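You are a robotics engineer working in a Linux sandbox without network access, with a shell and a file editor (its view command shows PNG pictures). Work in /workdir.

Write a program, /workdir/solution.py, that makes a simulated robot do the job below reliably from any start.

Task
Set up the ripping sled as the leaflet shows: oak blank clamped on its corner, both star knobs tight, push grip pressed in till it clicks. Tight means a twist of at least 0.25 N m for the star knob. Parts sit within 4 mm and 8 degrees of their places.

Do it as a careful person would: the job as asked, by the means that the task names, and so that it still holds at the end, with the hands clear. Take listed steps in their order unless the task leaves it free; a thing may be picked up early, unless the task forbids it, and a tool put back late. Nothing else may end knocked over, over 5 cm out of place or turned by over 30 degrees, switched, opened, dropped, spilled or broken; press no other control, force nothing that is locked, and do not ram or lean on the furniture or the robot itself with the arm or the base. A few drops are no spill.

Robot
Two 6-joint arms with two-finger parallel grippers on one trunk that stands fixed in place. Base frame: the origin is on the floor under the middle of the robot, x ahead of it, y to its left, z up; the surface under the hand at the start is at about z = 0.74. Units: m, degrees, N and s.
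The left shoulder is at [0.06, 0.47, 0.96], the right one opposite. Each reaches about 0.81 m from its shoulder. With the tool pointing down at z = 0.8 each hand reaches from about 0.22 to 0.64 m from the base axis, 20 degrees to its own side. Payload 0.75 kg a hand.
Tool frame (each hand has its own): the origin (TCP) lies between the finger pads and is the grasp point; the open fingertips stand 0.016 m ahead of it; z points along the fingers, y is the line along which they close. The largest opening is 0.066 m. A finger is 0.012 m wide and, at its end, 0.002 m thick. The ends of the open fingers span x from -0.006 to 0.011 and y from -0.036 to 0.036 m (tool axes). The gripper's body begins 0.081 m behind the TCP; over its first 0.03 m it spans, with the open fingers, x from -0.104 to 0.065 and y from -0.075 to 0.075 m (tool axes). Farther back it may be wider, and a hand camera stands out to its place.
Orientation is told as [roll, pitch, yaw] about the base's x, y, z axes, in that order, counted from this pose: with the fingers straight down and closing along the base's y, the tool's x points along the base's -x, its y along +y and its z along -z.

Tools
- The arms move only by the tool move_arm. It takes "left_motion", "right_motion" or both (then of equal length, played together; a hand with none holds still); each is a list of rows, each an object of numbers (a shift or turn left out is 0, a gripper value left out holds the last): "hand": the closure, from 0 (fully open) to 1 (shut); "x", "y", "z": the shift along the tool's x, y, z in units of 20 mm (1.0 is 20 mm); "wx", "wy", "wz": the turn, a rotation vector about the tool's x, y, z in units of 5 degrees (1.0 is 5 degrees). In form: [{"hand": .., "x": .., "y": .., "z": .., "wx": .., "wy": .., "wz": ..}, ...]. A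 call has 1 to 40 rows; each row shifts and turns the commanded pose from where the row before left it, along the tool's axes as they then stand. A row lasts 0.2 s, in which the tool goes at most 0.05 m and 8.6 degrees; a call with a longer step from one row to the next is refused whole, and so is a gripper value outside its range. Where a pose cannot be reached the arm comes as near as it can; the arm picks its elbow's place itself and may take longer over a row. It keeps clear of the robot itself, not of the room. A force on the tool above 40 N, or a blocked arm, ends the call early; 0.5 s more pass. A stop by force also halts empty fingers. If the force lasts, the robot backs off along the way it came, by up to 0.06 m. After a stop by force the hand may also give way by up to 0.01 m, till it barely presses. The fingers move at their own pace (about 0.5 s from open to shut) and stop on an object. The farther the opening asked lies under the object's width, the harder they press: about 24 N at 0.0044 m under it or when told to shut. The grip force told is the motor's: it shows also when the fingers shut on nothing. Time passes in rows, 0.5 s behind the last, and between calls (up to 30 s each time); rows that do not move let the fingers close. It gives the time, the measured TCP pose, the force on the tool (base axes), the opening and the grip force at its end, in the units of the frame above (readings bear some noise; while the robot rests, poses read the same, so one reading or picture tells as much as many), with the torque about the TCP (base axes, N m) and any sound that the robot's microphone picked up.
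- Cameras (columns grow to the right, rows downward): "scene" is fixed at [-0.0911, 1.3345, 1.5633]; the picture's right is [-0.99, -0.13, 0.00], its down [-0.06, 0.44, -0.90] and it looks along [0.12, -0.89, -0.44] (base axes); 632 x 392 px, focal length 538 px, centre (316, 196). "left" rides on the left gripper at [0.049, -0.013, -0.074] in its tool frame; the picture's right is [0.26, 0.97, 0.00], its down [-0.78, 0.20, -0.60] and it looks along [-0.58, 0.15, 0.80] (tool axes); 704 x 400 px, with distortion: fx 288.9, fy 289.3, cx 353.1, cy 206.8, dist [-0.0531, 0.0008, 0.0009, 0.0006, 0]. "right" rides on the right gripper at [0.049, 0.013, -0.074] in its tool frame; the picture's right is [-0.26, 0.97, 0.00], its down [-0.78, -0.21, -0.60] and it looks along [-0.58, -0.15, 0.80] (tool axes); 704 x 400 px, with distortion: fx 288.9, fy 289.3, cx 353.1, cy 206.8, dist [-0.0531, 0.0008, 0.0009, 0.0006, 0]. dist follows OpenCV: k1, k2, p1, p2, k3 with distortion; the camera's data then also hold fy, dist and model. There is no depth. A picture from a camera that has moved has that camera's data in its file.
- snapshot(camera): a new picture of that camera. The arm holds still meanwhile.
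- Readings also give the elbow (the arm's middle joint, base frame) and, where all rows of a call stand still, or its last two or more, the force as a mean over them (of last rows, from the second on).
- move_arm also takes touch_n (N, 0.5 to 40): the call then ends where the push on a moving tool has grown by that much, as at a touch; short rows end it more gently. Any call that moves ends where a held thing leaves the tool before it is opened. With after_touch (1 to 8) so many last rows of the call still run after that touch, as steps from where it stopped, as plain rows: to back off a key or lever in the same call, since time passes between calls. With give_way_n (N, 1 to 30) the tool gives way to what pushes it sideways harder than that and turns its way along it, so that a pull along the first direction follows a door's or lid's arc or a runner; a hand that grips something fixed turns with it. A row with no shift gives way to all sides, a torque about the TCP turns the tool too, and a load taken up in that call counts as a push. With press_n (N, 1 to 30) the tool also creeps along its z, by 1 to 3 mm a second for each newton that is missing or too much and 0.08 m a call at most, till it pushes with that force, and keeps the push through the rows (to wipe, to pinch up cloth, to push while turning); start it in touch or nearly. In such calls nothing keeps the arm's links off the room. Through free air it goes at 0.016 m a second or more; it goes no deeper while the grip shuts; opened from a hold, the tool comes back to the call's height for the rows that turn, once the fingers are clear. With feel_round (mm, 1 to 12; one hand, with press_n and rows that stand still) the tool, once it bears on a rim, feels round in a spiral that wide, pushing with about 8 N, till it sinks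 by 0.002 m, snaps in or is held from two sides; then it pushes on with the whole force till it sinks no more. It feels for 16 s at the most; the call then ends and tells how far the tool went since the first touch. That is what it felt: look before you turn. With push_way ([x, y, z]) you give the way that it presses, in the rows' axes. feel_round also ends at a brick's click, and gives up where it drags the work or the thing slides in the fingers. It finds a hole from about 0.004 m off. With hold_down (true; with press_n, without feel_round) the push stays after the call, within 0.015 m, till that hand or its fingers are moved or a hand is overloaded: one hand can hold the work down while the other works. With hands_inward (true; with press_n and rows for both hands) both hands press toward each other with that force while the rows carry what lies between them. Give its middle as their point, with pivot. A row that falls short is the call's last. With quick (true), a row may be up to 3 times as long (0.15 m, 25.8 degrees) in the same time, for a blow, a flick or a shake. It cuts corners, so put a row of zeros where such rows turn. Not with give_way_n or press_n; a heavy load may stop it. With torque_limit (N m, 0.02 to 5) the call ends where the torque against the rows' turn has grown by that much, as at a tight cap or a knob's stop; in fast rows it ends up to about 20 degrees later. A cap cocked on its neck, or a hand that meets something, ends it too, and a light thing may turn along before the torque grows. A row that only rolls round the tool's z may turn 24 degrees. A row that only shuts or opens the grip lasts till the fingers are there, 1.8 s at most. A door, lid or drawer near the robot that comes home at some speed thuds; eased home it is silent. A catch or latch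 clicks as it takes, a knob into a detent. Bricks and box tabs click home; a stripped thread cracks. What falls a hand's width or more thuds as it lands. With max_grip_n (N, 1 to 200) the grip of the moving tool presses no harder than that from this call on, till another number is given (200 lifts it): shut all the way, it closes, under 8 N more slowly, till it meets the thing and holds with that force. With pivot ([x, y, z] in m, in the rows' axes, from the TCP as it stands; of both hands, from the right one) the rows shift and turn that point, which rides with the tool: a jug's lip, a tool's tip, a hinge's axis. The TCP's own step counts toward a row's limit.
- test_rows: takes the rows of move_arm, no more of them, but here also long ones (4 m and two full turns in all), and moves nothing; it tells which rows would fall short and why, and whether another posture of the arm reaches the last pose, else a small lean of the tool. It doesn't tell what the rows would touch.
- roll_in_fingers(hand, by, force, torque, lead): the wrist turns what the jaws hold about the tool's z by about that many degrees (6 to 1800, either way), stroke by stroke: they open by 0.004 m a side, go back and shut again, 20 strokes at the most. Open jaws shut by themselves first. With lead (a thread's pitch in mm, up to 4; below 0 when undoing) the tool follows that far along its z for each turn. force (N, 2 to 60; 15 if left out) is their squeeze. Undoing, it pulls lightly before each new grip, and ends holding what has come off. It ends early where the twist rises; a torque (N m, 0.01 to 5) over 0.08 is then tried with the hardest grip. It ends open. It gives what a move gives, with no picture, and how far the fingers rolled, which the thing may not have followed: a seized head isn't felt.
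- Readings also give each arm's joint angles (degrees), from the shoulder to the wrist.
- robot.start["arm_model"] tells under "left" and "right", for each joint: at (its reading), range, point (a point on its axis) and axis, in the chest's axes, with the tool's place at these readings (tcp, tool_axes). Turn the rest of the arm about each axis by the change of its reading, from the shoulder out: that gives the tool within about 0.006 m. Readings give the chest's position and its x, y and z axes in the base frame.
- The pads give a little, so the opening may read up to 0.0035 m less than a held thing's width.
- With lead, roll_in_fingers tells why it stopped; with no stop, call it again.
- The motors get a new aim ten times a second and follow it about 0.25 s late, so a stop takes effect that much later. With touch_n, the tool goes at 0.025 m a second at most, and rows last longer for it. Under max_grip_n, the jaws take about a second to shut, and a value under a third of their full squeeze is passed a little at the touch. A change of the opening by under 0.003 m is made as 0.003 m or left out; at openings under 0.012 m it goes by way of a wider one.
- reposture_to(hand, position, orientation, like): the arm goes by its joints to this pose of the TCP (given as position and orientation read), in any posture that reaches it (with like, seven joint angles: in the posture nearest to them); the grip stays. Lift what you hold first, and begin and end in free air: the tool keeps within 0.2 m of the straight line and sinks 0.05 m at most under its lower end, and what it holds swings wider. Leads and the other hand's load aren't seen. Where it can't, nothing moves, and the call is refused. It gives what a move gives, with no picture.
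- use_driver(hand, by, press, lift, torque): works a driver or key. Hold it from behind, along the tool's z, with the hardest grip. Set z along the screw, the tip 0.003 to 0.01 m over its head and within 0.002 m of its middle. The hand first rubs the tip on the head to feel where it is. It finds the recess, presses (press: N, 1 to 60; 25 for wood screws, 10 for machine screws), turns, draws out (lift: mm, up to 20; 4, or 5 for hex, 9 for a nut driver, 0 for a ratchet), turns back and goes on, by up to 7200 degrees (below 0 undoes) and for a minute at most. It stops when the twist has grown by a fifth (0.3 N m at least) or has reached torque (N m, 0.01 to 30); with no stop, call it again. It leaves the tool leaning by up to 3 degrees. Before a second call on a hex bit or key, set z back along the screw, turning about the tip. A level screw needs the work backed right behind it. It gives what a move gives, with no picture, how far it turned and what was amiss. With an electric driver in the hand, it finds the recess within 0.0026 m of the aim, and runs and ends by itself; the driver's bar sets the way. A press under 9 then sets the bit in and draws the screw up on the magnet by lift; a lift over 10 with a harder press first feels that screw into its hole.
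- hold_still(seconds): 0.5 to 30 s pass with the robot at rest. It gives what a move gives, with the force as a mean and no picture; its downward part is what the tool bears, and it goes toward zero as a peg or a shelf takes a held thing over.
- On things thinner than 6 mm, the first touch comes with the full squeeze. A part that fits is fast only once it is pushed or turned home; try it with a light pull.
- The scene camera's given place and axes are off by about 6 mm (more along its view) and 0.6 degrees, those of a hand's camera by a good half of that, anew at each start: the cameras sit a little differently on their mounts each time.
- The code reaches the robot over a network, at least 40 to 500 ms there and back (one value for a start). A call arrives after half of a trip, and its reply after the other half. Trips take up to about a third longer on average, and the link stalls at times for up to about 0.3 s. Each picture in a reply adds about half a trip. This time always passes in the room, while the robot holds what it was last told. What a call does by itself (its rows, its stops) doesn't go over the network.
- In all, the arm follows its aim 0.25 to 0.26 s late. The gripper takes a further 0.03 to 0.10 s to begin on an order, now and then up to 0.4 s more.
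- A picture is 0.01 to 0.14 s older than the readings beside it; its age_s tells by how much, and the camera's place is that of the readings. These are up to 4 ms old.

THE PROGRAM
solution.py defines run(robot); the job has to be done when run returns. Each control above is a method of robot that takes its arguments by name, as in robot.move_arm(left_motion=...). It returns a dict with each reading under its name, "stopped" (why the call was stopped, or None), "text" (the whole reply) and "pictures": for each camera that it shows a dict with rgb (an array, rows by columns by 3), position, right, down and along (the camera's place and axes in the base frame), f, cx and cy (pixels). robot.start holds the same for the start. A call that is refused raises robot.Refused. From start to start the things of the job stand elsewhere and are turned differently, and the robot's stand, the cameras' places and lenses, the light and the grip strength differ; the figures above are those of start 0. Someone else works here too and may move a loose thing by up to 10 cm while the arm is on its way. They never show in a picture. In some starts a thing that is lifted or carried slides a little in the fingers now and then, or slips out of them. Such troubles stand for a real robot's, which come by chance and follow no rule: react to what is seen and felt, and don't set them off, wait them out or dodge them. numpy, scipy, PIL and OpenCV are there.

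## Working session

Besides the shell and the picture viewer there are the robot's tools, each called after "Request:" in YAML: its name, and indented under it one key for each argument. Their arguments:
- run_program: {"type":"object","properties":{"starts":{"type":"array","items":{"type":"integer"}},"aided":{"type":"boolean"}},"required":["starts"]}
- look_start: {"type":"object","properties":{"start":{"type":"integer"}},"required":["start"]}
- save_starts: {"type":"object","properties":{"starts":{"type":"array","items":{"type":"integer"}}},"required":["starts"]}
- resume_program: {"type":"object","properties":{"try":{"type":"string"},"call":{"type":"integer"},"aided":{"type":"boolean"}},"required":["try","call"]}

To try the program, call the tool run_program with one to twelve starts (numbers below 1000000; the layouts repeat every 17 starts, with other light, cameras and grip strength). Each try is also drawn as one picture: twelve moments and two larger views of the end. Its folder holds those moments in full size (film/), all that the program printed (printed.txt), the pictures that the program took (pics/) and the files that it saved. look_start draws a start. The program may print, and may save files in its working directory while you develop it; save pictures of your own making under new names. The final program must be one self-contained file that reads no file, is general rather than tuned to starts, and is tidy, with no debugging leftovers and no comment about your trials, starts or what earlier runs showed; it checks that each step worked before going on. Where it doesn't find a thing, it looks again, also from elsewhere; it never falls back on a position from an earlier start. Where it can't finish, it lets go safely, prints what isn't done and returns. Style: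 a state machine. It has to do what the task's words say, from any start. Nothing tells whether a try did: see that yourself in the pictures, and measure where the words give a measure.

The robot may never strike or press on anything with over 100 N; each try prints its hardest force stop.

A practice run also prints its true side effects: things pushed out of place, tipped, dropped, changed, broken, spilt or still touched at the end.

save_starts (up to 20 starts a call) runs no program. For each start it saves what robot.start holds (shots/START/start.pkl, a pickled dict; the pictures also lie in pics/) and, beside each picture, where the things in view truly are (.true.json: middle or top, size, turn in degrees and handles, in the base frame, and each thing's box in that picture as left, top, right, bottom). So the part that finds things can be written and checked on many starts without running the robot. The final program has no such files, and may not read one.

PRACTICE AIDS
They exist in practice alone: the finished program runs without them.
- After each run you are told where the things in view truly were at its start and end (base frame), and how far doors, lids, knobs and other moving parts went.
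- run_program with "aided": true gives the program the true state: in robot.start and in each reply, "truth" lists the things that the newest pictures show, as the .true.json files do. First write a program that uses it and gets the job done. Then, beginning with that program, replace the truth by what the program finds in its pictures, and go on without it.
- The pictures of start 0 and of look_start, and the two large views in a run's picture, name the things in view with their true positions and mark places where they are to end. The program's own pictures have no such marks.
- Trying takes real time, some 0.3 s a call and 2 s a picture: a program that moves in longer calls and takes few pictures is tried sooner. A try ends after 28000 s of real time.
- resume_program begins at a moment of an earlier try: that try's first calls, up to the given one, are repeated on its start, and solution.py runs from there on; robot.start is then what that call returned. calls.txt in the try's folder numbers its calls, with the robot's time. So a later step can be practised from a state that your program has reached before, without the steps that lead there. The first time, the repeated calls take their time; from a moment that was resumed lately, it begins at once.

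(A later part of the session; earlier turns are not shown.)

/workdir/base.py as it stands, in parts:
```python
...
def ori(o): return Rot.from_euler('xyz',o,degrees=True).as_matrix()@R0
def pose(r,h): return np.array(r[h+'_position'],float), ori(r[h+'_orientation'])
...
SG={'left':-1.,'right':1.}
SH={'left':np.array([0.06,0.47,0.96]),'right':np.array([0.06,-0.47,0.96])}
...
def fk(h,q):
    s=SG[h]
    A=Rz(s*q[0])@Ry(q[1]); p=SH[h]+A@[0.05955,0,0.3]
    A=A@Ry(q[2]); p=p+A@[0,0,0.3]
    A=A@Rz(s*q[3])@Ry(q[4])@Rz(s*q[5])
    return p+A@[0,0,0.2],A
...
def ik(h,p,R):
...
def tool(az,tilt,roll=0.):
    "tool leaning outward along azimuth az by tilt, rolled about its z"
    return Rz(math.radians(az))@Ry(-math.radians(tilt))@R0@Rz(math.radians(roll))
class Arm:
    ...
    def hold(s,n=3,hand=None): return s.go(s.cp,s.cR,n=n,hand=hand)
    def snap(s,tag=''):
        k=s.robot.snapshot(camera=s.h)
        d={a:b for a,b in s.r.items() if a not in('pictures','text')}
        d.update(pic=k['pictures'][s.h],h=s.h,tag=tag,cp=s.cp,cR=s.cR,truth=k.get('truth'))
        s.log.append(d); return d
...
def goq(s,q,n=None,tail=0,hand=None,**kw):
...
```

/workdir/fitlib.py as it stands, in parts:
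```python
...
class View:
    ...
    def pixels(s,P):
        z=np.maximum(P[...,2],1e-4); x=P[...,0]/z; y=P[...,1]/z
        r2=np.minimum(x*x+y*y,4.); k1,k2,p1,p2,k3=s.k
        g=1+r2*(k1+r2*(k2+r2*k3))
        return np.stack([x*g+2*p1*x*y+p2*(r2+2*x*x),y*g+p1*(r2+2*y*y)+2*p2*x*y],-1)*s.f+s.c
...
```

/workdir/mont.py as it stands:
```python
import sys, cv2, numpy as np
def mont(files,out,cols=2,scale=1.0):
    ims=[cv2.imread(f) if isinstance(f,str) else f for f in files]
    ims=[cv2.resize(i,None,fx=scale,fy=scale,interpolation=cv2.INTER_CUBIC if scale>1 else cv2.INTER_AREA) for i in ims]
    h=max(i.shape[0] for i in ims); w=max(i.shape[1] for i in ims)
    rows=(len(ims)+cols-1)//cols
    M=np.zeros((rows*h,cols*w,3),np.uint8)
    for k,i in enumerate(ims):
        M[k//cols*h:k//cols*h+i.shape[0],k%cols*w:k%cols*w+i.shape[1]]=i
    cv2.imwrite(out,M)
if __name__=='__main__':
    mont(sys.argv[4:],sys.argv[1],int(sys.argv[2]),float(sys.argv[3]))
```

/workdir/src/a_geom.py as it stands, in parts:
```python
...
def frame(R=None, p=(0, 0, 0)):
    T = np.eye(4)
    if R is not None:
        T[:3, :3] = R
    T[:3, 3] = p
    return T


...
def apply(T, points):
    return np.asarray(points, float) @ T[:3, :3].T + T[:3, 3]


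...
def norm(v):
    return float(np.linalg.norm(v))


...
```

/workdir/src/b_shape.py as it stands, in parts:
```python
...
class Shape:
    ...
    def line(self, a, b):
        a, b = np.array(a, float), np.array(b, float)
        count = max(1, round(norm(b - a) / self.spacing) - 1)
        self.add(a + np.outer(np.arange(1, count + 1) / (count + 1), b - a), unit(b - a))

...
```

```bash
cd /workdir; D=$(ls -d runs/* | tail -1); head -105 $D/printed.txt | cut -c1-110
```

```text
start [-0.    0.6   0.13  0.13  0.05 -0.06] [-1.5 -1.3 -6.5] [0.5, 0.3, 1.0] [-0.04, -0.01, -0.02] 3.0
tiny [-0.    0.6   0.23  0.13 -0.05 -0.16] [-1.5 -1.6 -7.1] [0.6, 1.3, 0.7] [-0.01, 0.02, -0.01] 3.9
tiny [-0.    0.7   0.23  0.13 -0.05 -0.16] [-1.6 -1.7 -7.3] [-0.2, 0.9, 0.5] [0.01, 0.01, -0.02] 4.8
tiny [-0.    0.7   0.23  0.13 -0.05 -0.16] [-1.7 -1.8 -7.5] [0.7, -0.7, 0.3] [-0.02, 0.04, -0.03] 5.7
tiny [-0.    0.7   0.33  0.13 -0.05 -0.16] [-1.9 -1.8 -7.6] [-0.5, 0.8, -0.1] [-0.05, 0.02, 0.0] 6.5
tiny [-0.    0.7   0.33  0.13 -0.05 -0.16] [-1.9 -1.9 -7.7] [-0.1, 0.0, 0.7] [-0.02, -0.04, -0.01] 7.5
j0  0.10 [-0.    0.7   0.33  0.13 -0.05 -0.16] [-2.  -1.9 -7.9] [0.2, -0.3, 0.9] [0.04, -0.02, -0.02] 8.3
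j0  0.20 [-0.    0.7   0.43  0.13 -0.05 -0.16] [-2.1 -2.1 -8.3] [0.2, 1.4, 0.3] [-0.03, 0.04, -0.02] 9.2
j0  0.30 [-0.    0.7   0.43  0.13 -0.05 -0.16] [-2.3 -2.1 -8.5] [0.6, 0.6, 0.7] [-0.02, 0.04, -0.02] 10.1
j0  0.40 [ 0.1   0.7   0.43  0.13 -0.05 -0.16] [-3.2 -1.4 -8.8] [-0.3, -0.1, 1.0] [-0.01, 0.03, 0.0] 11.1
j0  0.50 [ 0.3   0.7   0.43  0.03 -0.05 -0.06] [-4.  -0.5 -8.9] [-0.4, 0.3, 0.5] [0.02, 0.04, 0.01] 11.9
j0  0.60 [ 0.4   0.7   0.43  0.03 -0.05 -0.06] [-5.  0. -9.] [-0.8, -1.0, 0.6] [0.01, -0.01, 0.02] 12.8
j0  0.70 [ 0.4   0.7   0.43  0.03  0.05 -0.06] [-5.5  0.1 -9.1] [-0.9, -1.6, 1.4] [0.02, -0.03, -0.04] 13.7
j0  0.80 [ 0.5   0.7   0.43  0.03  0.05 -0.06] [-6.   0.6 -9.3] [-1.0, -1.1, 2.2] [0.04, 0.02, 0.03] 14.6
j0  0.70 [ 0.5   0.7   0.43  0.03  0.05 -0.06] [-6.2  0.8 -9.3] [-0.6, -1.9, 0.2] [0.05, 0.02, 0.03] 15.5
j0  0.60 [ 0.6   0.7   0.43  0.03  0.05 -0.06] [-6.2  0.8 -9.4] [-1.4, -1.2, 0.7] [-0.03, 0.01, 0.01] 16.4
j0  0.50 [ 0.6   0.8   0.43 -0.07  0.05 -0.06] [-6.3  0.9 -9.5] [-0.4, 0.1, 0.7] [-0.02, 0.06, -0.03] 17.3
j0  0.40 [ 0.6   0.8   0.43 -0.07  0.15 -0.06] [-6.4  0.7 -9.6] [-0.9, -0.5, 1.3] [0.04, 0.01, -0.01] 18.2
j0  0.30 [ 0.6   0.8   0.43 -0.07  0.15 -0.06] [-6.3  0.7 -9.7] [-1.1, -1.6, -0.4] [0.03, -0.01, -0.01] 19.1
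j0  0.20 [ 0.5   0.8   0.43  0.03  0.05 -0.06] [-6.1  0.9 -9.7] [-0.4, 0.4, 0.5] [-0.1, 0.02, 0.01] 20.0
j0  0.10 [ 0.4   0.8   0.43  0.03 -0.05 -0.06] [-5.1  0.5 -9.5] [-0.2, -1.5, 0.2] [-0.02, 0.0, 0.03] 21.0
j0  0.00 [ 0.2   0.8   0.43  0.13 -0.05 -0.06] [-4.2 -0.8 -9.5] [-1.0, -0.7, 0.5] [0.02, 0.0, -0.04] 21.9
j0 -0.10 [ 0.2   0.8   0.43  0.13 -0.05 -0.06] [-3.7 -1.3 -9.6] [0.2, 0.7, 1.1] [-0.01, 0.01, -0.02] 22.8
j0 -0.20 [ 0.1   0.8   0.43  0.03  0.25 -0.06] [ -3.8  -2.4 -10. ] [-1.5, -0.6, 0.4] [0.04, 0.0, 0.01] 23.7
j0 -0.30 [-0.    0.8   0.43  0.03  0.25 -0.06] [ -3.3  -2.9 -10.1] [-0.9, -0.7, 0.7] [0.03, 0.01, 0.03] 24.6
j0 -0.40 [-0.    0.8   0.43  0.03  0.25 -0.06] [ -2.8  -3.4 -10.2] [-1.5, -0.8, -0.1] [0.03, 0.02, -0.01] 25.5
j0 -0.50 [-0.1   0.9   0.43  0.03  0.25 -0.06] [ -2.2  -4.4 -10.1] [-0.9, -0.5, -0.6] [-0.01, 0.0, 0.01] 26.4
j0 -0.60 [-0.2   0.9   0.43  0.03  0.25 -0.06] [ -1.5  -4.6 -10.1] [-1.8, -0.2, 0.1] [0.02, -0.01, -0.03] 27.3
j0 -0.70 [-0.5   0.9   0.43  0.13  0.15 -0.06] [  0.1  -6.2 -10.4] [0.2, 0.7, 0.4] [-0.05, -0.01, -0.01] 28.2
j0 -0.80 [-0.6   0.9   0.43  0.23  0.25 -0.06] [  0.7  -7.2 -10.3] [-1.3, 0.3, 0.0] [0.02, -0.06, -0.03] 29.1
j0 -0.70 [-0.7   0.9   0.43  0.23  0.25 -0.06] [  0.8  -7.2 -10.3] [-2.2, -0.3, 1.2] [0.03, 0.0, -0.03] 30.0
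j0 -0.60 [-0.7   0.9   0.33  0.23  0.25 -0.06] [  0.8  -7.2 -10.3] [-1.0, -1.5, 1.1] [0.0, 0.01, 0.02] 30.9
j0 -0.50 [-0.7   0.9   0.33  0.23  0.25 -0.06] [  0.8  -7.2 -10.3] [-1.2, -0.8, 0.8] [0.0, 0.0, -0.01] 31.8
j0 -0.40 [-0.7   0.9   0.33  0.23  0.25 -0.06] [  0.8  -7.2 -10.4] [-0.5, -1.4, 0.0] [-0.03, -0.04, 0.02] 32.7
j0 -0.30 [-0.6   0.9   0.33  0.23  0.25 -0.06] [  0.7  -7.2 -10.4] [0.4, -1.2, 0.0] [-0.02, -0.01, 0.0] 33.6
j0 -0.20 [-0.4   0.9   0.43 -0.27  0.15 -0.06] [  0.1  -6.1 -10.4] [0.8, 0.3, 0.3] [-0.02, 0.06, 0.06] 34.5
j0 -0.10 [-0.4   0.9   0.43 -0.17  0.15 -0.06] [ -0.1  -5.9 -10.5] [0.4, -0.8, -0.2] [-0.04, 0.0, 0.04] 35.4
j0  0.00 [-0.3   0.9   0.43  0.03  0.15 -0.06] [ -0.9  -5.3 -10.6] [-0.6, -0.4, 1.3] [0.05, -0.04, -0.03] 36.3
j1  0.25 [-0.3   0.9   0.43  0.03 -0.05 -0.06] [ -0.7  -4.4 -10.7] [0.8, 0.6, -0.3] [-0.05, 0.03, -0.04] 37.3
j1  0.50 [-0.3   0.9   0.53  0.23 -0.15 -0.06] [ -1.3  -4.3 -11.5] [0.0, -0.1, 0.9] [0.0, 0.02, -0.02] 38.2
j1  0.75 [-0.2   1.4   0.53  0.13  0.15 -0.06] [ -2.9  -5.3 -16.1] [-1.4, -2.0, 0.6] [0.07, 0.02, -0.02] 39.1
j1  1.00 [-0.1   1.5   0.53  0.03  0.05 -0.06] [ -3.3  -4.5 -16.4] [-0.7, -0.4, 1.0] [0.01, 0.06, -0.02] 40.0
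j1  1.25 [-0.1   1.9   0.53  0.03  0.15 -0.06] [ -4.2  -5.  -21. ] [-1.8, -1.6, 1.3] [-0.03, 0.01, 0.03] 40.9
j1  1.50 [-0.1   2.1   0.53  0.03 -0.05 -0.06] [ -4.   -5.  -21.6] [-1.4, -1.8, 1.8] [-0.05, 0.05, 0.01] 41.8
j1  1.75 [-0.1   2.2   0.53  0.13 -0.15 -0.06] [ -4.2  -4.5 -23. ] [-1.1, -0.8, 1.4] [-0.01, 0.0, 0.0] 42.7
j1  2.00 [-0.1   2.6   0.53 -0.07  0.25 -0.06] [ -5.2  -6.6 -26.5] [-0.7, -2.0, 0.5] [0.04, 0.03, 0.0] 43.6
j1  1.75 [-0.1   2.6   0.53  0.03  0.25 -0.06] [ -5.5  -6.3 -26.6] [-1.6, -1.0, 0.3] [-0.03, -0.02, 0.04] 44.5
j1  1.50 [-0.1   2.6   0.53  0.03  0.25 -0.06] [ -5.3  -6.2 -26.6] [-0.6, -0.7, 0.0] [-0.03, 0.03, 0.03] 45.4
j1  1.25 [-0.1   2.6   0.53  0.03  0.35 -0.06] [ -5.6  -6.6 -26.6] [-1.4, -2.3, 0.7] [0.07, 0.03, 0.01] 46.3
j1  1.00 [-0.1   2.6   0.43  0.03  0.15 -0.06] [ -5.   -6.  -26.4] [2.4, 2.1, -1.3] [-0.01, 0.05, 0.02] 47.2
j1  0.75 [-0.1   2.5   0.43  0.03  0.35 -0.06] [ -5.4  -6.5 -26.4] [1.4, 0.2, -0.8] [0.05, 0.0, 0.0] 48.1
j1  0.50 [-0.1   2.5   0.43  0.03  0.25 -0.06] [ -4.8  -5.8 -25.7] [1.7, 2.3, -0.5] [-0.02, 0.03, 0.02] 49.1
j1  0.25 [-0.1   2.4   0.43  0.03  0.15 -0.06] [ -4.7  -5.5 -24.1] [1.7, 1.0, -1.5] [-0.02, -0.04, 0.02] 50.0
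j1  0.00 [-0.1   2.2   0.43  0.03  0.35 -0.06] [ -4.4  -5.6 -22.5] [1.8, 1.4, -1.1] [-0.04, 0.03, 0.02] 50.9
j1 -0.25 [-0.1   2.    0.43  0.03  0.35 -0.06] [ -4.5  -5.6 -21.2] [0.2, 0.9, -1.0] [-0.03, -0.03, -0.01] 51.8
j1 -0.50 [-0.1   1.5   0.43  0.03  0.15 -0.06] [ -3.3  -4.1 -16.4] [3.0, 2.0, -0.7] [0.03, 0.0, 0.0] 52.7
j1 -0.75 [-0.1   1.5   0.43  0.03  0.25 -0.06] [ -3.8  -4.3 -15.6] [2.2, 1.7, -1.8] [0.03, -0.01, 0.0] 53.6
j1 -1.00 [-0.1   0.8   0.63  0.03 -0.15 -0.06] [ -2.8  -3.3 -10.3] [3.6, 4.2, -1.3] [-0.02, 0.06, 0.04] 54.5
j1 -1.25 [-0.1   0.7   0.73  0.03  0.05 -0.06] [ -3.4  -4.  -10.2] [1.1, 1.1, -1.0] [-0.01, -0.05, 0.03] 55.4
j1 -1.50 [-0.1   0.4   0.73  0.13  0.15 -0.06] [-3.1 -3.8 -7.4] [2.4, 2.0, -1.9] [-0.06, 0.05, -0.01] 56.3
j1 -1.75 [-0.1   0.2   0.73  0.03  0.15 -0.06] [-2.9 -3.6 -5.6] [-0.2, 0.9, -1.5] [0.02, -0.07, 0.03] 57.2
j1 -2.00 [-0.    0.1   0.63  0.13  0.15 -0.06] [-3.  -3.2 -4.3] [1.9, 2.1, -0.9] [-0.06, 0.03, 0.03] 58.1
j1 -1.75 [-0.   -0.    0.63  0.13 -0.15 -0.06] [-2.1 -2.4 -3.2] [2.5, 3.0, -1.0] [0.0, 0.05, 0.01] 59.0
j1 -1.50 [-0.   -0.1   0.73  0.03  0.15 -0.06] [-2.7 -3.2 -3.2] [2.1, 1.2, -0.7] [0.04, 0.01, 0.05] 59.9
j1 -1.25 [-0.   -0.1   0.73  0.03 -0.05 -0.06] [-2.4 -2.7 -3. ] [2.1, 0.9, -0.1] [-0.02, 0.02, 0.02] 60.8
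j1 -1.00 [-0.   -0.1   0.73  0.13 -0.05 -0.06] [-2.6 -2.6 -3.1] [0.3, -1.2, 0.6] [0.01, -0.02, 0.0] 61.7
j1 -0.75 [-0.   -0.1   0.73  0.13 -0.05 -0.06] [-2.5 -2.5 -3.1] [-0.4, -1.6, 0.1] [0.05, 0.02, 0.03] 62.6
j1 -0.50 [-0.   -0.1   0.73 -0.07 -0.15 -0.06] [-2.1 -2.5 -3. ] [-0.2, 0.3, 0.4] [-0.03, 0.05, 0.05] 63.5
j1 -0.25 [-0.    0.2   0.73  0.03 -0.05 -0.06] [-2.6 -3.  -5.7] [-1.1, -1.4, 0.9] [-0.05, -0.03, 0.06] 64.4
j1  0.00 [-0.    0.4   0.73  0.03 -0.25 -0.06] [-2.8 -2.7 -7.5] [-0.7, -1.8, 0.8] [-0.02, -0.03, 0.03] 65.3
j2  0.10 [-0.    0.5   0.73  0.03 -0.05 -0.06] [-3.3 -3.4 -8.6] [-0.3, -0.7, 0.7] [-0.05, 0.0, 0.02] 66.2
j2  0.20 [-0.    0.5   0.73  0.03 -0.05 -0.06] [-3.4 -3.4 -8.8] [0.3, 0.5, 1.3] [-0.03, -0.02, 0.03] 67.1
j2  0.30 [-0.    0.5   0.73  0.03 -0.15 -0.06] [-3.4 -3.3 -8.9] [-0.4, 0.6, 1.1] [-0.03, -0.02, 0.03] 68.0
j2  0.40 [-0.    0.6   0.93  0.03 -0.15 -0.06] [ -4.1  -3.7 -10. ] [-0.2, 0.3, 1.1] [-0.01, 0.06, -0.02] 69.0
j2  0.50 [-0.    0.6   0.93  0.03 -0.05 -0.06] [ -4.2  -3.8 -10.2] [0.9, 1.1, 1.1] [-0.05, 0.01, -0.02] 69.9
j2  0.60 [-0.    0.6   1.13  0.13 -0.25 -0.06] [ -4.9  -4.6 -11.5] [1.2, 0.2, 0.9] [-0.03, -0.01, 0.02] 70.8
j2  0.70 [-0.    0.6   1.23  0.13 -0.05 -0.06] [ -5.3  -5.1 -11.6] [0.4, 1.3, -0.2] [0.01, -0.04, -0.02] 71.7
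j2  0.80 [-0.    0.6   1.23  0.13 -0.05 -0.06] [ -5.5  -5.2 -11.8] [0.1, 1.2, 1.1] [-0.02, 0.0, -0.01] 72.5
j2  0.70 [-0.    0.6   1.23  0.13 -0.05 -0.06] [ -5.5  -5.3 -12. ] [-0.7, -0.4, 1.7] [-0.02, 0.0, -0.02] 73.4
j2  0.60 [-0.    0.6   1.23  0.23  0.15 -0.06] [ -6.   -5.4 -12.4] [-1.2, -1.1, 0.6] [0.0, -0.03, 0.0] 74.3
j2  0.50 [-0.    0.6   1.23  0.23  0.35 -0.06] [ -6.6  -5.9 -12.4] [-2.5, -2.5, -0.6] [0.01, -0.01, 0.02] 75.3
j2  0.40 [-0.    0.6   1.23  0.13 -0.05 -0.06] [ -5.8  -5.1 -12.5] [-1.0, -0.9, 0.3] [-0.02, 0.05, 0.01] 76.2
j2  0.30 [-0.    0.6   1.23  0.13  0.05 -0.06] [ -6.   -5.2 -12.5] [-1.4, -1.6, -0.3] [0.01, 0.0, 0.0] 77.1
j2  0.20 [-0.    0.6   1.23  0.13  0.05 -0.06] [ -6.   -5.3 -12.5] [-1.9, -2.6, 0.4] [0.04, -0.01, 0.04] 78.0
j2  0.10 [-0.    0.6   1.13  0.13 -0.05 -0.06] [ -5.6  -5.  -12.3] [-0.7, -2.0, 0.3] [-0.02, 0.02, 0.0] 78.9
j2  0.00 [-0.    0.6   1.13  0.13  0.05 -0.06] [ -5.6  -5.  -12.3] [-3.1, -1.4, -1.1] [0.04, -0.02, 0.02] 79.8
j2 -0.10 [-0.    0.7   0.93  0.13  0.15 -0.06] [ -4.9  -4.4 -11.1] [-2.1, -2.1, 0.6] [0.03, -0.01, 0.02] 80.7
j2 -0.20 [-0.    0.7   0.83  0.03  0.05 -0.06] [ -4.4  -4.  -10.9] [-1.5, -1.0, 0.4] [-0.01, 0.07, -0.03] 81.6
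j2 -0.30 [-0.    0.7   0.83  0.03  0.05 -0.06] [ -4.4  -4.1 -10.9] [-3.3, -3.4, -0.9] [-0.02, -0.01, -0.01] 82
j2 -0.40 [-0.    0.7   0.83  0.03  0.05 -0.06] [ -4.4  -4.  -10.8] [-1.4, -2.1, 0.2] [0.0, 0.0, 0.0] 83.4
j2 -0.50 [-0.    0.7   0.63  0.03  0.15 -0.06] [-3.7 -3.2 -9.7] [-2.4, -2.3, -0.4] [0.01, 0.01, -0.01] 84.3
j2 -0.60 [-0.    0.7   0.53 -0.07  0.15 -0.06] [-3.5 -3.2 -9.6] [-1.4, -2.1, -0.1] [0.01, 0.01, 0.02] 85.2
j2 -0.70 [-0.    0.7   0.43  0.13 -0.05 -0.06] [-3.  -1.9 -8.9] [-1.2, -0.6, 0.1] [-0.02, 0.04, -0.02] 86.2
j2 -0.80 [ 0.1   0.7   0.43  0.03 -0.05 -0.06] [-2.8 -2.2 -8.9] [-1.7, -1.6, 0.5] [0.01, -0.06, 0.03] 87.1
j2 -0.70 [ 0.1   0.7   0.43  0.03 -0.05 -0.06] [-2.8 -2.1 -8.8] [-1.2, -1.4, 0.1] [-0.03, 0.05, 0.0] 88.0
j2 -0.60 [ 0.1   0.7   0.43  0.03 -0.15 -0.06] [-2.5 -1.8 -8.7] [-1.4, -1.2, 0.7] [-0.02, 0.07, 0.0] 88.9
j2 -0.50 [ 0.1   0.7   0.43  0.03 -0.35 -0.06] [-2.  -0.9 -8.7] [0.1, 0.4, 0.8] [-0.01, 0.07, 0.01] 89.8
j2 -0.40 [ 0.1   0.7   0.43  0.03 -0.35 -0.06] [-2.  -0.9 -8.8] [0.7, 0.5, -0.1] [-0.02, 0.09, 0.02] 90.7
j2 -0.30 [ 0.1   0.7   0.63 -0.17 -0.55 -0.06] [-2.1 -1.7 -9.5] [1.4, 0.5, 0.4] [0.0, 0.01, 0.0] 91.6
j2 -0.20 [ 0.1   0.7   0.63 -0.17 -0.55 -0.06] [-2.2 -1.8 -9.6] [1.0, 0.1, 0.6] [0.04, 0.01, 0.03] 92.5
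j2 -0.10 [ 0.1   0.7   0.63 -0.17 -0.55 -0.06] [-2.4 -2.  -9.9] [1.6, 1.1, 0.1] [0.0, 0.03, 0.01] 93.4
j2  0.00 [ 0.1   0.7   0.73 -0.07  0.15  0.04] [ -4.   -3.6 -10.8] [0.0, -1.2, 0.2] [0.02, -0.04, -0.02] 94.3
j4  0.10 [ 0.1   0.7   0.73 -0.07  0.15 -0.06] [ -4.   -3.6 -10.9] [-0.2, -0.8, 0.2] [-0.02, 0.01, -0.01] 95.2
j4  0.20 [ 0.1   0.7   0.73 -0.07  0.15 -0.06] [ -4.1  -3.7 -11. ] [0.4, 0.5, 0.4] [-0.01, 0.01, -0.05] 96.2
j4  0.30 [ 0.1   0.8   0.73 -0.07  0.15 -0.06] [ -4.1  -3.7 -11. ] [-0.1, 0.2, 0.7] [-0.03, -0.01, 0.0] 97.1
```

View /workdir/v/a.png

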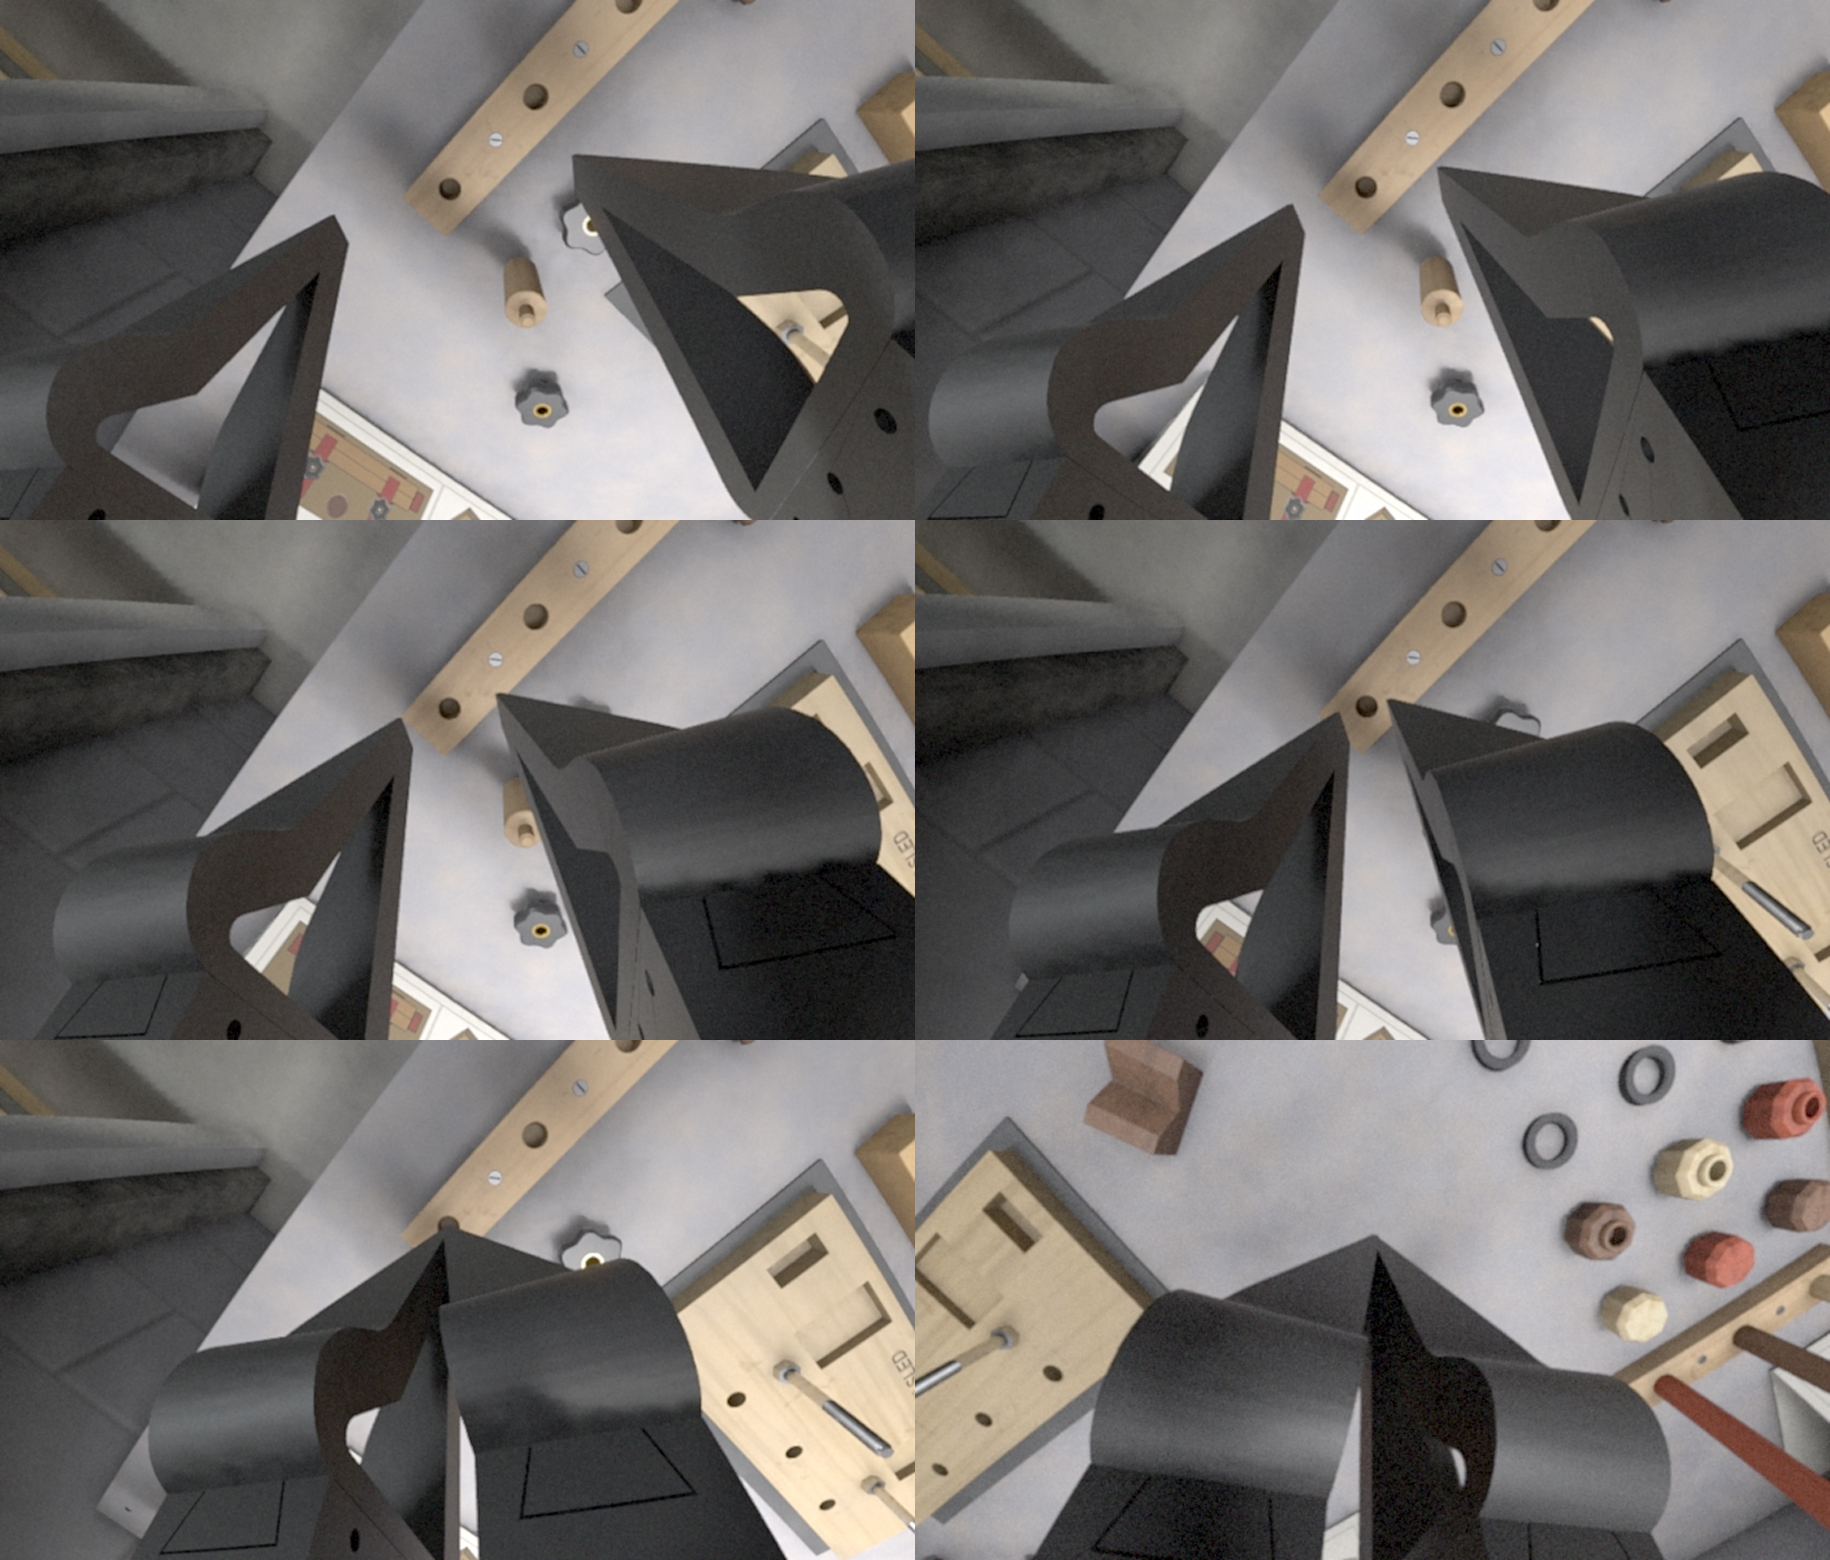

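```bash
cd /workdir
python3 - <<'E'
from fitlib import *
import base
from mont import mont
log=pickle.load(open('runs/006_start0/log.pkl','rb'))
f=[d for d in log if d['tag'][0]=='f']
ims=[]
for i,sg in ((0,1),(0,-1),(8,1),(8,-1)):
    d=f[i];h=d['h'];v=View(d['pic']);p,R=base.pose(d,h);M=inv(frame(R,p))@v.given
    w=d[h+'_width']
    xs=np.arange(-0.04,0.05,0.0002);zs=np.arange(-0.09,0.025,0.0002)
    X,Z=np.meshgrid(xs,zs)
    uv=v.pixels(apply(inv(M),np.stack([X,np.full_like(X,sg*w/2),Z],-1))).astype(np.float32)
    im=cv2.remap((255*(v.rgb[...,::-1]/255.)**0.5).astype(np.uint8),uv,None,cv2.INTER_CUBIC)
    for k in range(0,450,50): cv2.line(im,(k,0),(k,575),(0,120,0) if k!=200 else (0,255,0))
    for k in range(0,575,50): cv2.line(im,(0,k),(450,k),(0,120,0) if k!=450 else (0,255,0))
    ims.append(im)
mont(ims,'v/a.png',4)
ims=[]
for s in range(12):
    d=pickle.load(open(f'shots/{s}/start.pkl','rb'));
    for h in ('left','right'):
        ims.append((255*(d['pictures'][h]['rgb'][100:220,230:480,::-1]/255.)**0.6).astype(np.uint8))
mont(ims,'v/b.png',6,1.2)
E
```

```text
(no output)
```

View /workdir/v/a.png

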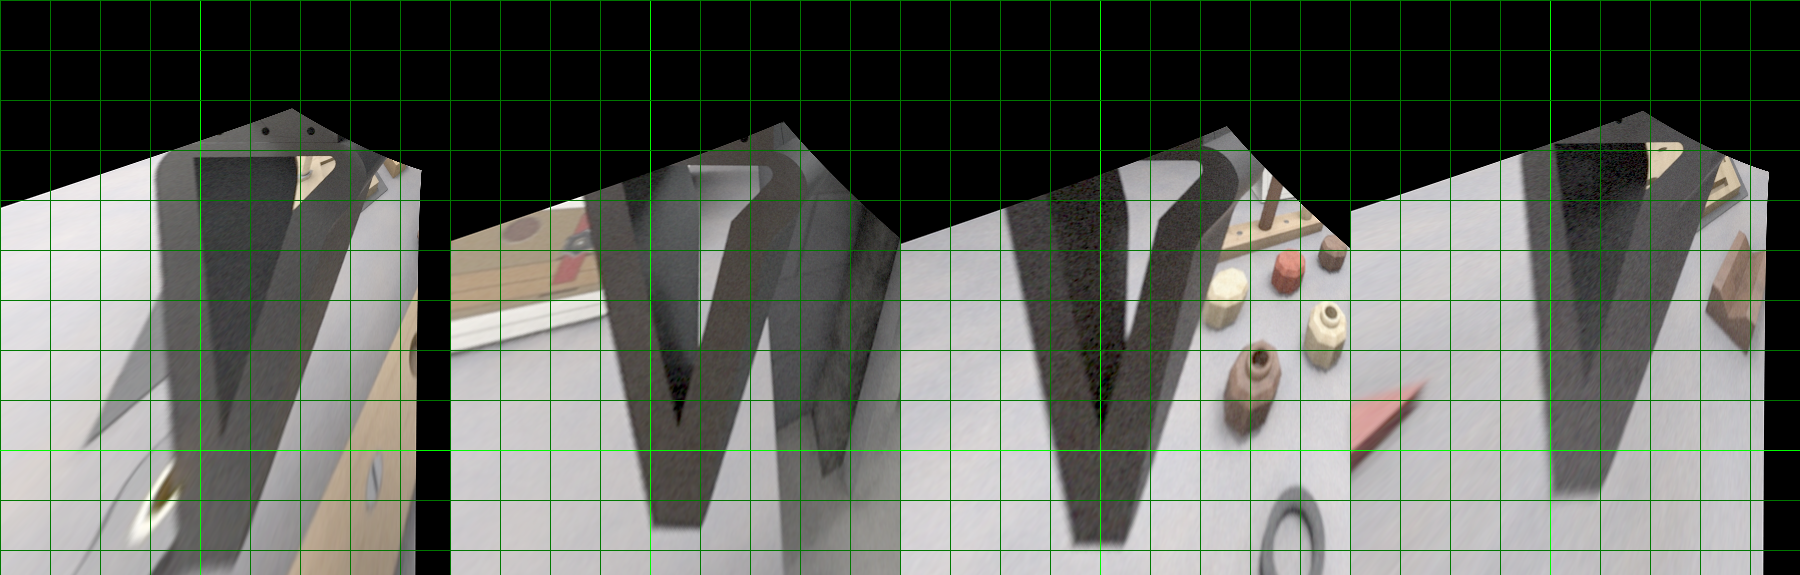

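View /workdir/v/b.png

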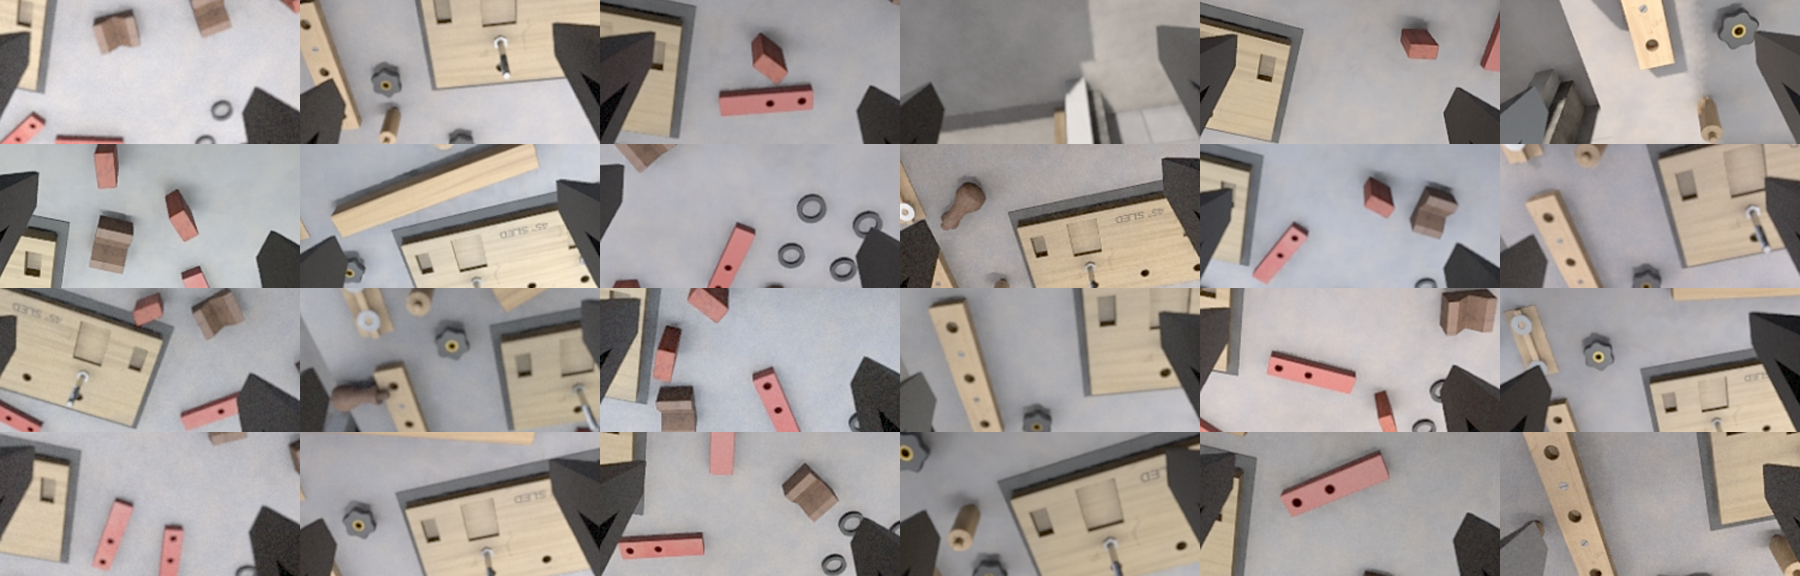

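```bash
cd /workdir; cat base.py > solution.py; cat >> solution.py <<'E'
np.set_printoptions(precision=2,suppress=True,linewidth=200)
HULL=np.array([[x,y,z] for x in(-.104,.065) for y in(-.075,.075) for z in(-.111,-.081)]+[[0,.036,.016],[0,-.036,.016]])
LIM=np.radians([[-170,170],[-100,66],[20,172],[-170,170],[12,120],[-165,165]])
def okq(h,q,zmin):
    if q is None or (q<LIM[:,0]).any() or (q>LIM[:,1]).any(): return False
    p,R=fk(h,q);P=HULL@R.T+p
    return P[:,2].min()>zmin and P[:,0].max()<0.74 and P[:,0].min()>0.15
def okpath(h,a,b,zmin): return all(okq(h,a+(b-a)*t,zmin) for t in np.linspace(0,1,12)[1:])
def run(robot):
    log=[];rng=np.random.default_rng(int(robot.start['left_position'][0]*1e4))
    arms={h:Arm(robot,h,log) for h in('left','right')}
    for h,A in arms.items():
        p=[0.3,-0.42*SG[h],1.05]
        A.r=robot.reposture_to(hand=h,position=p,orientation=[0,0,0]);A.cp,A.cR=np.array(p),ori([0,0,0]);A.cq=ik(h,A.cp,A.cR)
    T={(t['name'],tuple(t['centre'])):t for t in robot.start['truth']}
    for h,A in arms.items():
        A.goq(ik(h,np.array([0.36,-0.15*SG[h],1.05]),tool(20*SG[h],0)))
        T.update({(t['name'],tuple(t['centre'])):t for t in A.snap('over')['truth']})
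        A.goq(ik(h,np.array([0.3,-0.42*SG[h],1.05]),tool(0,0)))
    sled=np.array([t['centre'] for t in T.values() if t['name']=='ripping sled'][0]);sled[2]=.761
    for h,A in arms.items():
        home=A.cq.copy();pic=robot.start['pictures'][h];p0,R0_=pose(robot.start,h)
        Mp=R0_.T@(pic['position']-p0);MR=R0_.T@np.array([pic['right'],pic['down'],pic['along']]).T
        def sees(q,pt):
            p,R=fk(h,q);c=MR.T@(R.T@(pt-p)-Mp);return c[0]/c[2],c[1]/c[2],c[2]
        def visit(test,zr,tag,around,rad,tilt):
            for k in range(6000):
                p=np.r_[around[:2]+rng.uniform(-rad,rad,2),rng.uniform(*zr)]
                a=math.degrees(math.atan2(p[1]-SH[h][1],p[0]-SH[h][0]))
                q=ik(h,p,tool(a+rng.uniform(-60,60),rng.uniform(*tilt),rng.uniform(-80,80)))
                if okq(h,q,zr[0]-0.016) and test(q):
                    if okpath(h,A.cq,q,0.85): A.goq(q,tail=2)
                    else:
                        up=lambda q:ik(h,fk(h,q)[0]+[0,0,0.08],fk(h,q)[1])
                        a,b=up(A.cq),up(q)
                        if a is None or b is None or not okpath(h,a,b,0.86): continue
                        A.goq(a);A.goq(b);A.goq(q,tail=2)
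                    d=A.snap(tag);d['cq']=q;return True
        def t1(q):
            u,v,z=sees(q,sled);return abs(u)<0.5 and -0.55<v<-0.05 and 0.12<z<0.36
        for k in range(22): visit(t1,(0.88,1.05),'sled',sled,0.3,(-25,45))
        done=set()
        for (n,c),t in T.items():
            c=np.array(c)
            if n in done or n in('ripping sled','leaflet','rubber ring') or np.linalg.norm(c[:2]-SH[h][:2])>0.56: continue
            done.add(n)
            def t2(q):
                u,v,z=sees(q,c);return abs(u)<0.25 and -0.55<v<-0.1 and 0.08<z<(0.17 if 'blank' not in n else .25)
            for k in range(3): visit(t2,(0.85,0.9) if n in('heel post','short oak blank') else (0.835,0.87),('part',t),c,0.12,(-20,40))
        A.goq(ik(h,A.cp*[1,1,0]+[0,0,.95],A.cR) if ik(h,A.cp*[1,1,0]+[0,0,.95],A.cR) is not None else A.cq)
        A.goq(ik(h,np.array([0.40,sled[1]-SG[h]*(0.25 if h=='left' else 0.2),0.92]),tool(SG[h]*(0 if h=='left' else 40),-10,0)))
        for hand in (0,0.4,0.7,0):
            A.hold(3,hand);d=A.snap(('f',hand))
        A.goq(home)
    pickle.dump(log,open('log.pkl','wb'));print(len(log))
E
```

```text
(no output)
```

Request:
run_program:
  starts: [0,3,6,10]
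  aided: true

```text
start 0: the program ran to its end; ended at 300 s after 194 calls; force stops 0; side effects: none; picture: runs/008_start0/film.png
truly, at the start (base frame, m): vee block middle [0.354, 0.306, 0.755], turned 127.0 degrees; end stop middle [0.27, 0.108, 0.766], turned -84.0 degrees; heel post middle [0.305, -0.371, 0.777], turned 108.0 degrees; clamp bar middle [0.601, 0.106, 0.748], turned 57.0 degrees; washer middle [0.272, -0.31, 0.753], turned -90.0 degrees; vee block middle [0.407, 0.209, 0.755], turned 29.0 degrees; end stop middle [0.309, 0.393, 0.766], turned -140.0 degrees; heel post middle [0.547, -0.241, 0.777], turned -81.0 degrees; clamp bar middle [0.589, 0.21, 0.748], turned -169.0 degrees; washer middle [0.328, -0.31, 0.753], turned -90.0 degrees; short oak blank middle [0.328, -0.055, 0.755], turned -88.0 degrees; star knob middle [0.494, -0.236, 0.751], turned -93.0 degrees; star knob middle [0.608, -0.154, 0.751], turned 36.0 degrees; push grip middle [0.364, -0.303, 0.755], turned 150.0 degrees; ripping sled middle [0.442, -0.025, 0.79], turned -90.0 degrees; rubber ring middle [0.488, 0.382, 0.744], turned -90.0 degrees
truly, at the end (base frame, m): vee block middle [0.354, 0.306, 0.755], turned 127.0 degrees; end stop middle [0.27, 0.108, 0.766], turned -84.0 degrees; heel post middle [0.305, -0.371, 0.777], turned 108.0 degrees; clamp bar middle [0.601, 0.106, 0.748], turned 57.0 degrees; washer middle [0.272, -0.31, 0.753], turned -90.0 degrees; vee block middle [0.407, 0.209, 0.755], turned 29.0 degrees; end stop middle [0.309, 0.393, 0.766], turned -140.0 degrees; heel post middle [0.547, -0.241, 0.777], turned -81.0 degrees; clamp bar middle [0.589, 0.21, 0.748], turned -169.0 degrees; washer middle [0.328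, -0.31, 0.753], turned -90.0 degrees; short oak blank middle [0.328, -0.055, 0.755], turned -88.0 degrees; star knob middle [0.494, -0.236, 0.751], turned -93.0 degrees; push grip middle [0.364, -0.303, 0.755], turned 150.0 degrees; rubber ring middle [0.488, 0.45, 0.744], turned -90.0 degrees; rubber ring middle [0.488, 0.382, 0.744], turned -90.0 degrees; rubber ring middle [0.488, 0.518, 0.744], turned -90.0 degrees
75

start 3: the program ran to its end; ended at 288 s after 196 calls; force stops 0; side effects: none; picture: runs/008_start3/film.png
truly, at the start (base frame, m): vee block middle [0.506, 0.344, 0.755], turned 71.0 degrees; end stop middle [0.383, 0.112, 0.766], turned -74.0 degrees; heel post middle [0.474, -0.408, 0.777], turned 2.0 degrees; clamp bar middle [0.531, 0.258, 0.748], turned -52.0 degrees; washer middle [0.382, -0.362, 0.753], turned -85.0 degrees; vee block middle [0.471, 0.132, 0.755], turned -92.0 degrees; end stop middle [0.417, 0.19, 0.766], turned 136.0 degrees; heel post middle [0.356, -0.137, 0.777], turned 100.0 degrees; clamp bar middle [0.656, 0.204, 0.748], turned -57.0 degrees; washer middle [0.434, -0.362, 0.753], turned -95.0 degrees; short oak blank middle [0.416, -0.169, 0.755], turned -84.0 degrees; star knob middle [0.571, -0.287, 0.751], turned -95.0 degrees; star knob middle [0.498, -0.302, 0.751], turned 48.0 degrees; push grip middle [0.713, -0.283, 0.755], turned -21.0 degrees; ripping sled middle [0.542, -0.075, 0.79], turned -90.0 degrees; rubber ring middle [0.588, 0.332, 0.744], turned -90.0 degrees
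truly, at the end (base frame, m): vee block middle [0.506, 0.344, 0.755], turned 71.0 degrees; end stop middle [0.383, 0.112, 0.766], turned -74.0 degrees; heel post middle [0.474, -0.408, 0.777], turned 2.0 degrees; clamp bar middle [0.531, 0.258, 0.748], turned -52.0 degrees; washer middle [0.382, -0.362, 0.753], turned -85.0 degrees; vee block middle [0.471, 0.132, 0.755], turned -92.0 degrees; end stop middle [0.417, 0.19, 0.766], turned 136.0 degrees; heel post middle [0.356, -0.137, 0.777], turned 100.0 degrees; clamp bar middle [0.656, 0.204, 0.748], turned -57.0 degrees; washer middle [0.434, -0.362, 0.753], turned -95.0 degrees; short oak blank middle [0.416, -0.169, 0.755], turned -84.0 degrees; star knob middle [0.571, -0.287, 0.751], turned -95.0 degrees; star knob middle [0.498, -0.302, 0.751], turned 48.0 degrees; push grip middle [0.713, -0.283, 0.755], turned -21.0 degrees; rubber ring middle [0.588, 0.4, 0.744], turned -90.0 degrees; rubber ring middle [0.588, 0.468, 0.744], turned -90.0 degrees
75

start 6: the program ran to its end; ended at 298 s after 210 calls; force stops 0; side effects: none; picture: runs/008_start6/film.png
truly, at the start (base frame, m): vee block middle [0.378, 0.324, 0.755], turned -131.0 degrees; end stop middle [0.394, 0.247, 0.766], turned 39.0 degrees; heel post middle [0.351, -0.091, 0.777], turned 126.0 degrees; clamp bar middle [0.499, 0.379, 0.748], turned 43.0 degrees; washer middle [0.329, -0.159, 0.753], turned -88.0 degrees; vee block middle [0.399, 0.474, 0.755], turned 52.0 degrees; end stop middle [0.691, 0.221, 0.766], turned -140.0 degrees; heel post middle [0.625, -0.156, 0.777], turned 156.0 degrees; clamp bar middle [0.606, 0.103, 0.748], turned -14.0 degrees; washer middle [0.374, -0.16, 0.753], turned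 -90.0 degrees; short oak blank middle [0.334, 0.091, 0.755], turned 111.0 degrees; star knob middle [0.418, -0.077, 0.751], turned -86.0 degrees; star knob middle [0.619, -0.078, 0.751], turned 4.0 degrees; push grip middle [0.463, -0.205, 0.76], turned -44.0 degrees; ripping sled middle [0.492, 0.125, 0.79], turned -90.0 degrees
truly, at the end (base frame, m): vee block middle [0.378, 0.324, 0.755], turned -131.0 degrees; end stop middle [0.394, 0.247, 0.766], turned 39.0 degrees; heel post middle [0.351, -0.091, 0.777], turned 126.0 degrees; clamp bar middle [0.499, 0.379, 0.748], turned 43.0 degrees; washer middle [0.329, -0.159, 0.753], turned -88.0 degrees; vee block middle [0.399, 0.474, 0.755], turned 52.0 degrees; end stop middle [0.691, 0.221, 0.766], turned -140.0 degrees; heel post middle [0.625, -0.156, 0.777], turned 156.0 degrees; clamp bar middle [0.606, 0.103, 0.748], turned -14.0 degrees; washer middle [0.374, -0.16, 0.753], turned -90.0 degrees; short oak blank middle [0.334, 0.091, 0.755], turned 111.0 degrees; star knob middle [0.418, -0.077, 0.751], turned -86.0 degrees; star knob middle [0.619, -0.078, 0.751], turned 4.0 degrees; push grip middle [0.463, -0.205, 0.76], turned -44.0 degrees; rubber ring middle [0.538, 0.532, 0.744], turned -90.0 degrees; rubber ring middle [0.538, 0.6, 0.744], turned -90.0 degrees
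78

start 10: the program ran to its end; ended at 279 s after 198 calls; force stops 0; side effects: none; picture: runs/008_start10/film.png
truly, at the start (base frame, m): vee block middle [0.302, 0.225, 0.755], turned 43.0 degrees; end stop middle [0.596, 0.093, 0.766], turned 131.0 degrees; heel post middle [0.432, -0.171, 0.777], turned -120.0 degrees; clamp bar middle [0.606, 0.21, 0.748], turned -167.0 degrees; washer middle [0.333, -0.259, 0.753], turned -89.0 degrees; vee block middle [0.503, 0.364, 0.755], turned -31.0 degrees; end stop middle [0.307, 0.41, 0.766], turned -154.0 degrees; heel post middle [0.694, -0.087, 0.777], turned 6.0 degrees; clamp bar middle [0.451, 0.259, 0.748], turned 97.0 degrees; washer middle [0.376, -0.254, 0.752], turned -92.0 degrees; short oak blank middle [0.368, 0.1, 0.755], turned 90.0 degrees; star knob middle [0.355, -0.195, 0.751], turned 154.0 degrees; star knob middle [0.507, -0.181, 0.751], turned -24.0 degrees; push grip middle [0.605, -0.197, 0.755], turned -109.0 degrees; ripping sled middle [0.492, 0.025, 0.79], turned -90.0 degrees; rubber ring middle [0.538, 0.432, 0.744], turned -90.0 degrees
truly, at the end (base frame, m): vee block middle [0.302, 0.225, 0.755], turned 43.0 degrees; end stop middle [0.596, 0.093, 0.766], turned 131.0 degrees; heel post middle [0.432, -0.171, 0.777], turned -120.0 degrees; clamp bar middle [0.606, 0.21, 0.748], turned -167.0 degrees; washer middle [0.333, -0.259, 0.753], turned -89.0 degrees; vee block middle [0.503, 0.364, 0.755], turned -31.0 degrees; end stop middle [0.307, 0.41, 0.766], turned -154.0 degrees; heel post middle [0.694, -0.087, 0.777], turned 6.0 degrees; clamp bar middle [0.451, 0.259, 0.748], turned 97.0 degrees; washer middle [0.376, -0.254, 0.752],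 turned -92.0 degrees; short oak blank middle [0.368, 0.1, 0.755], turned 90.0 degrees; star knob middle [0.355, -0.195, 0.751], turned 154.0 degrees; push grip middle [0.605, -0.197, 0.755], turned -109.0 degrees; rubber ring middle [0.538, 0.432, 0.744], turned -90.0 degrees; rubber ring middle [0.538, 0.5, 0.744], turned -90.0 degrees; rubber ring middle [0.538, 0.568, 0.744], turned -90.0 degrees
75
```

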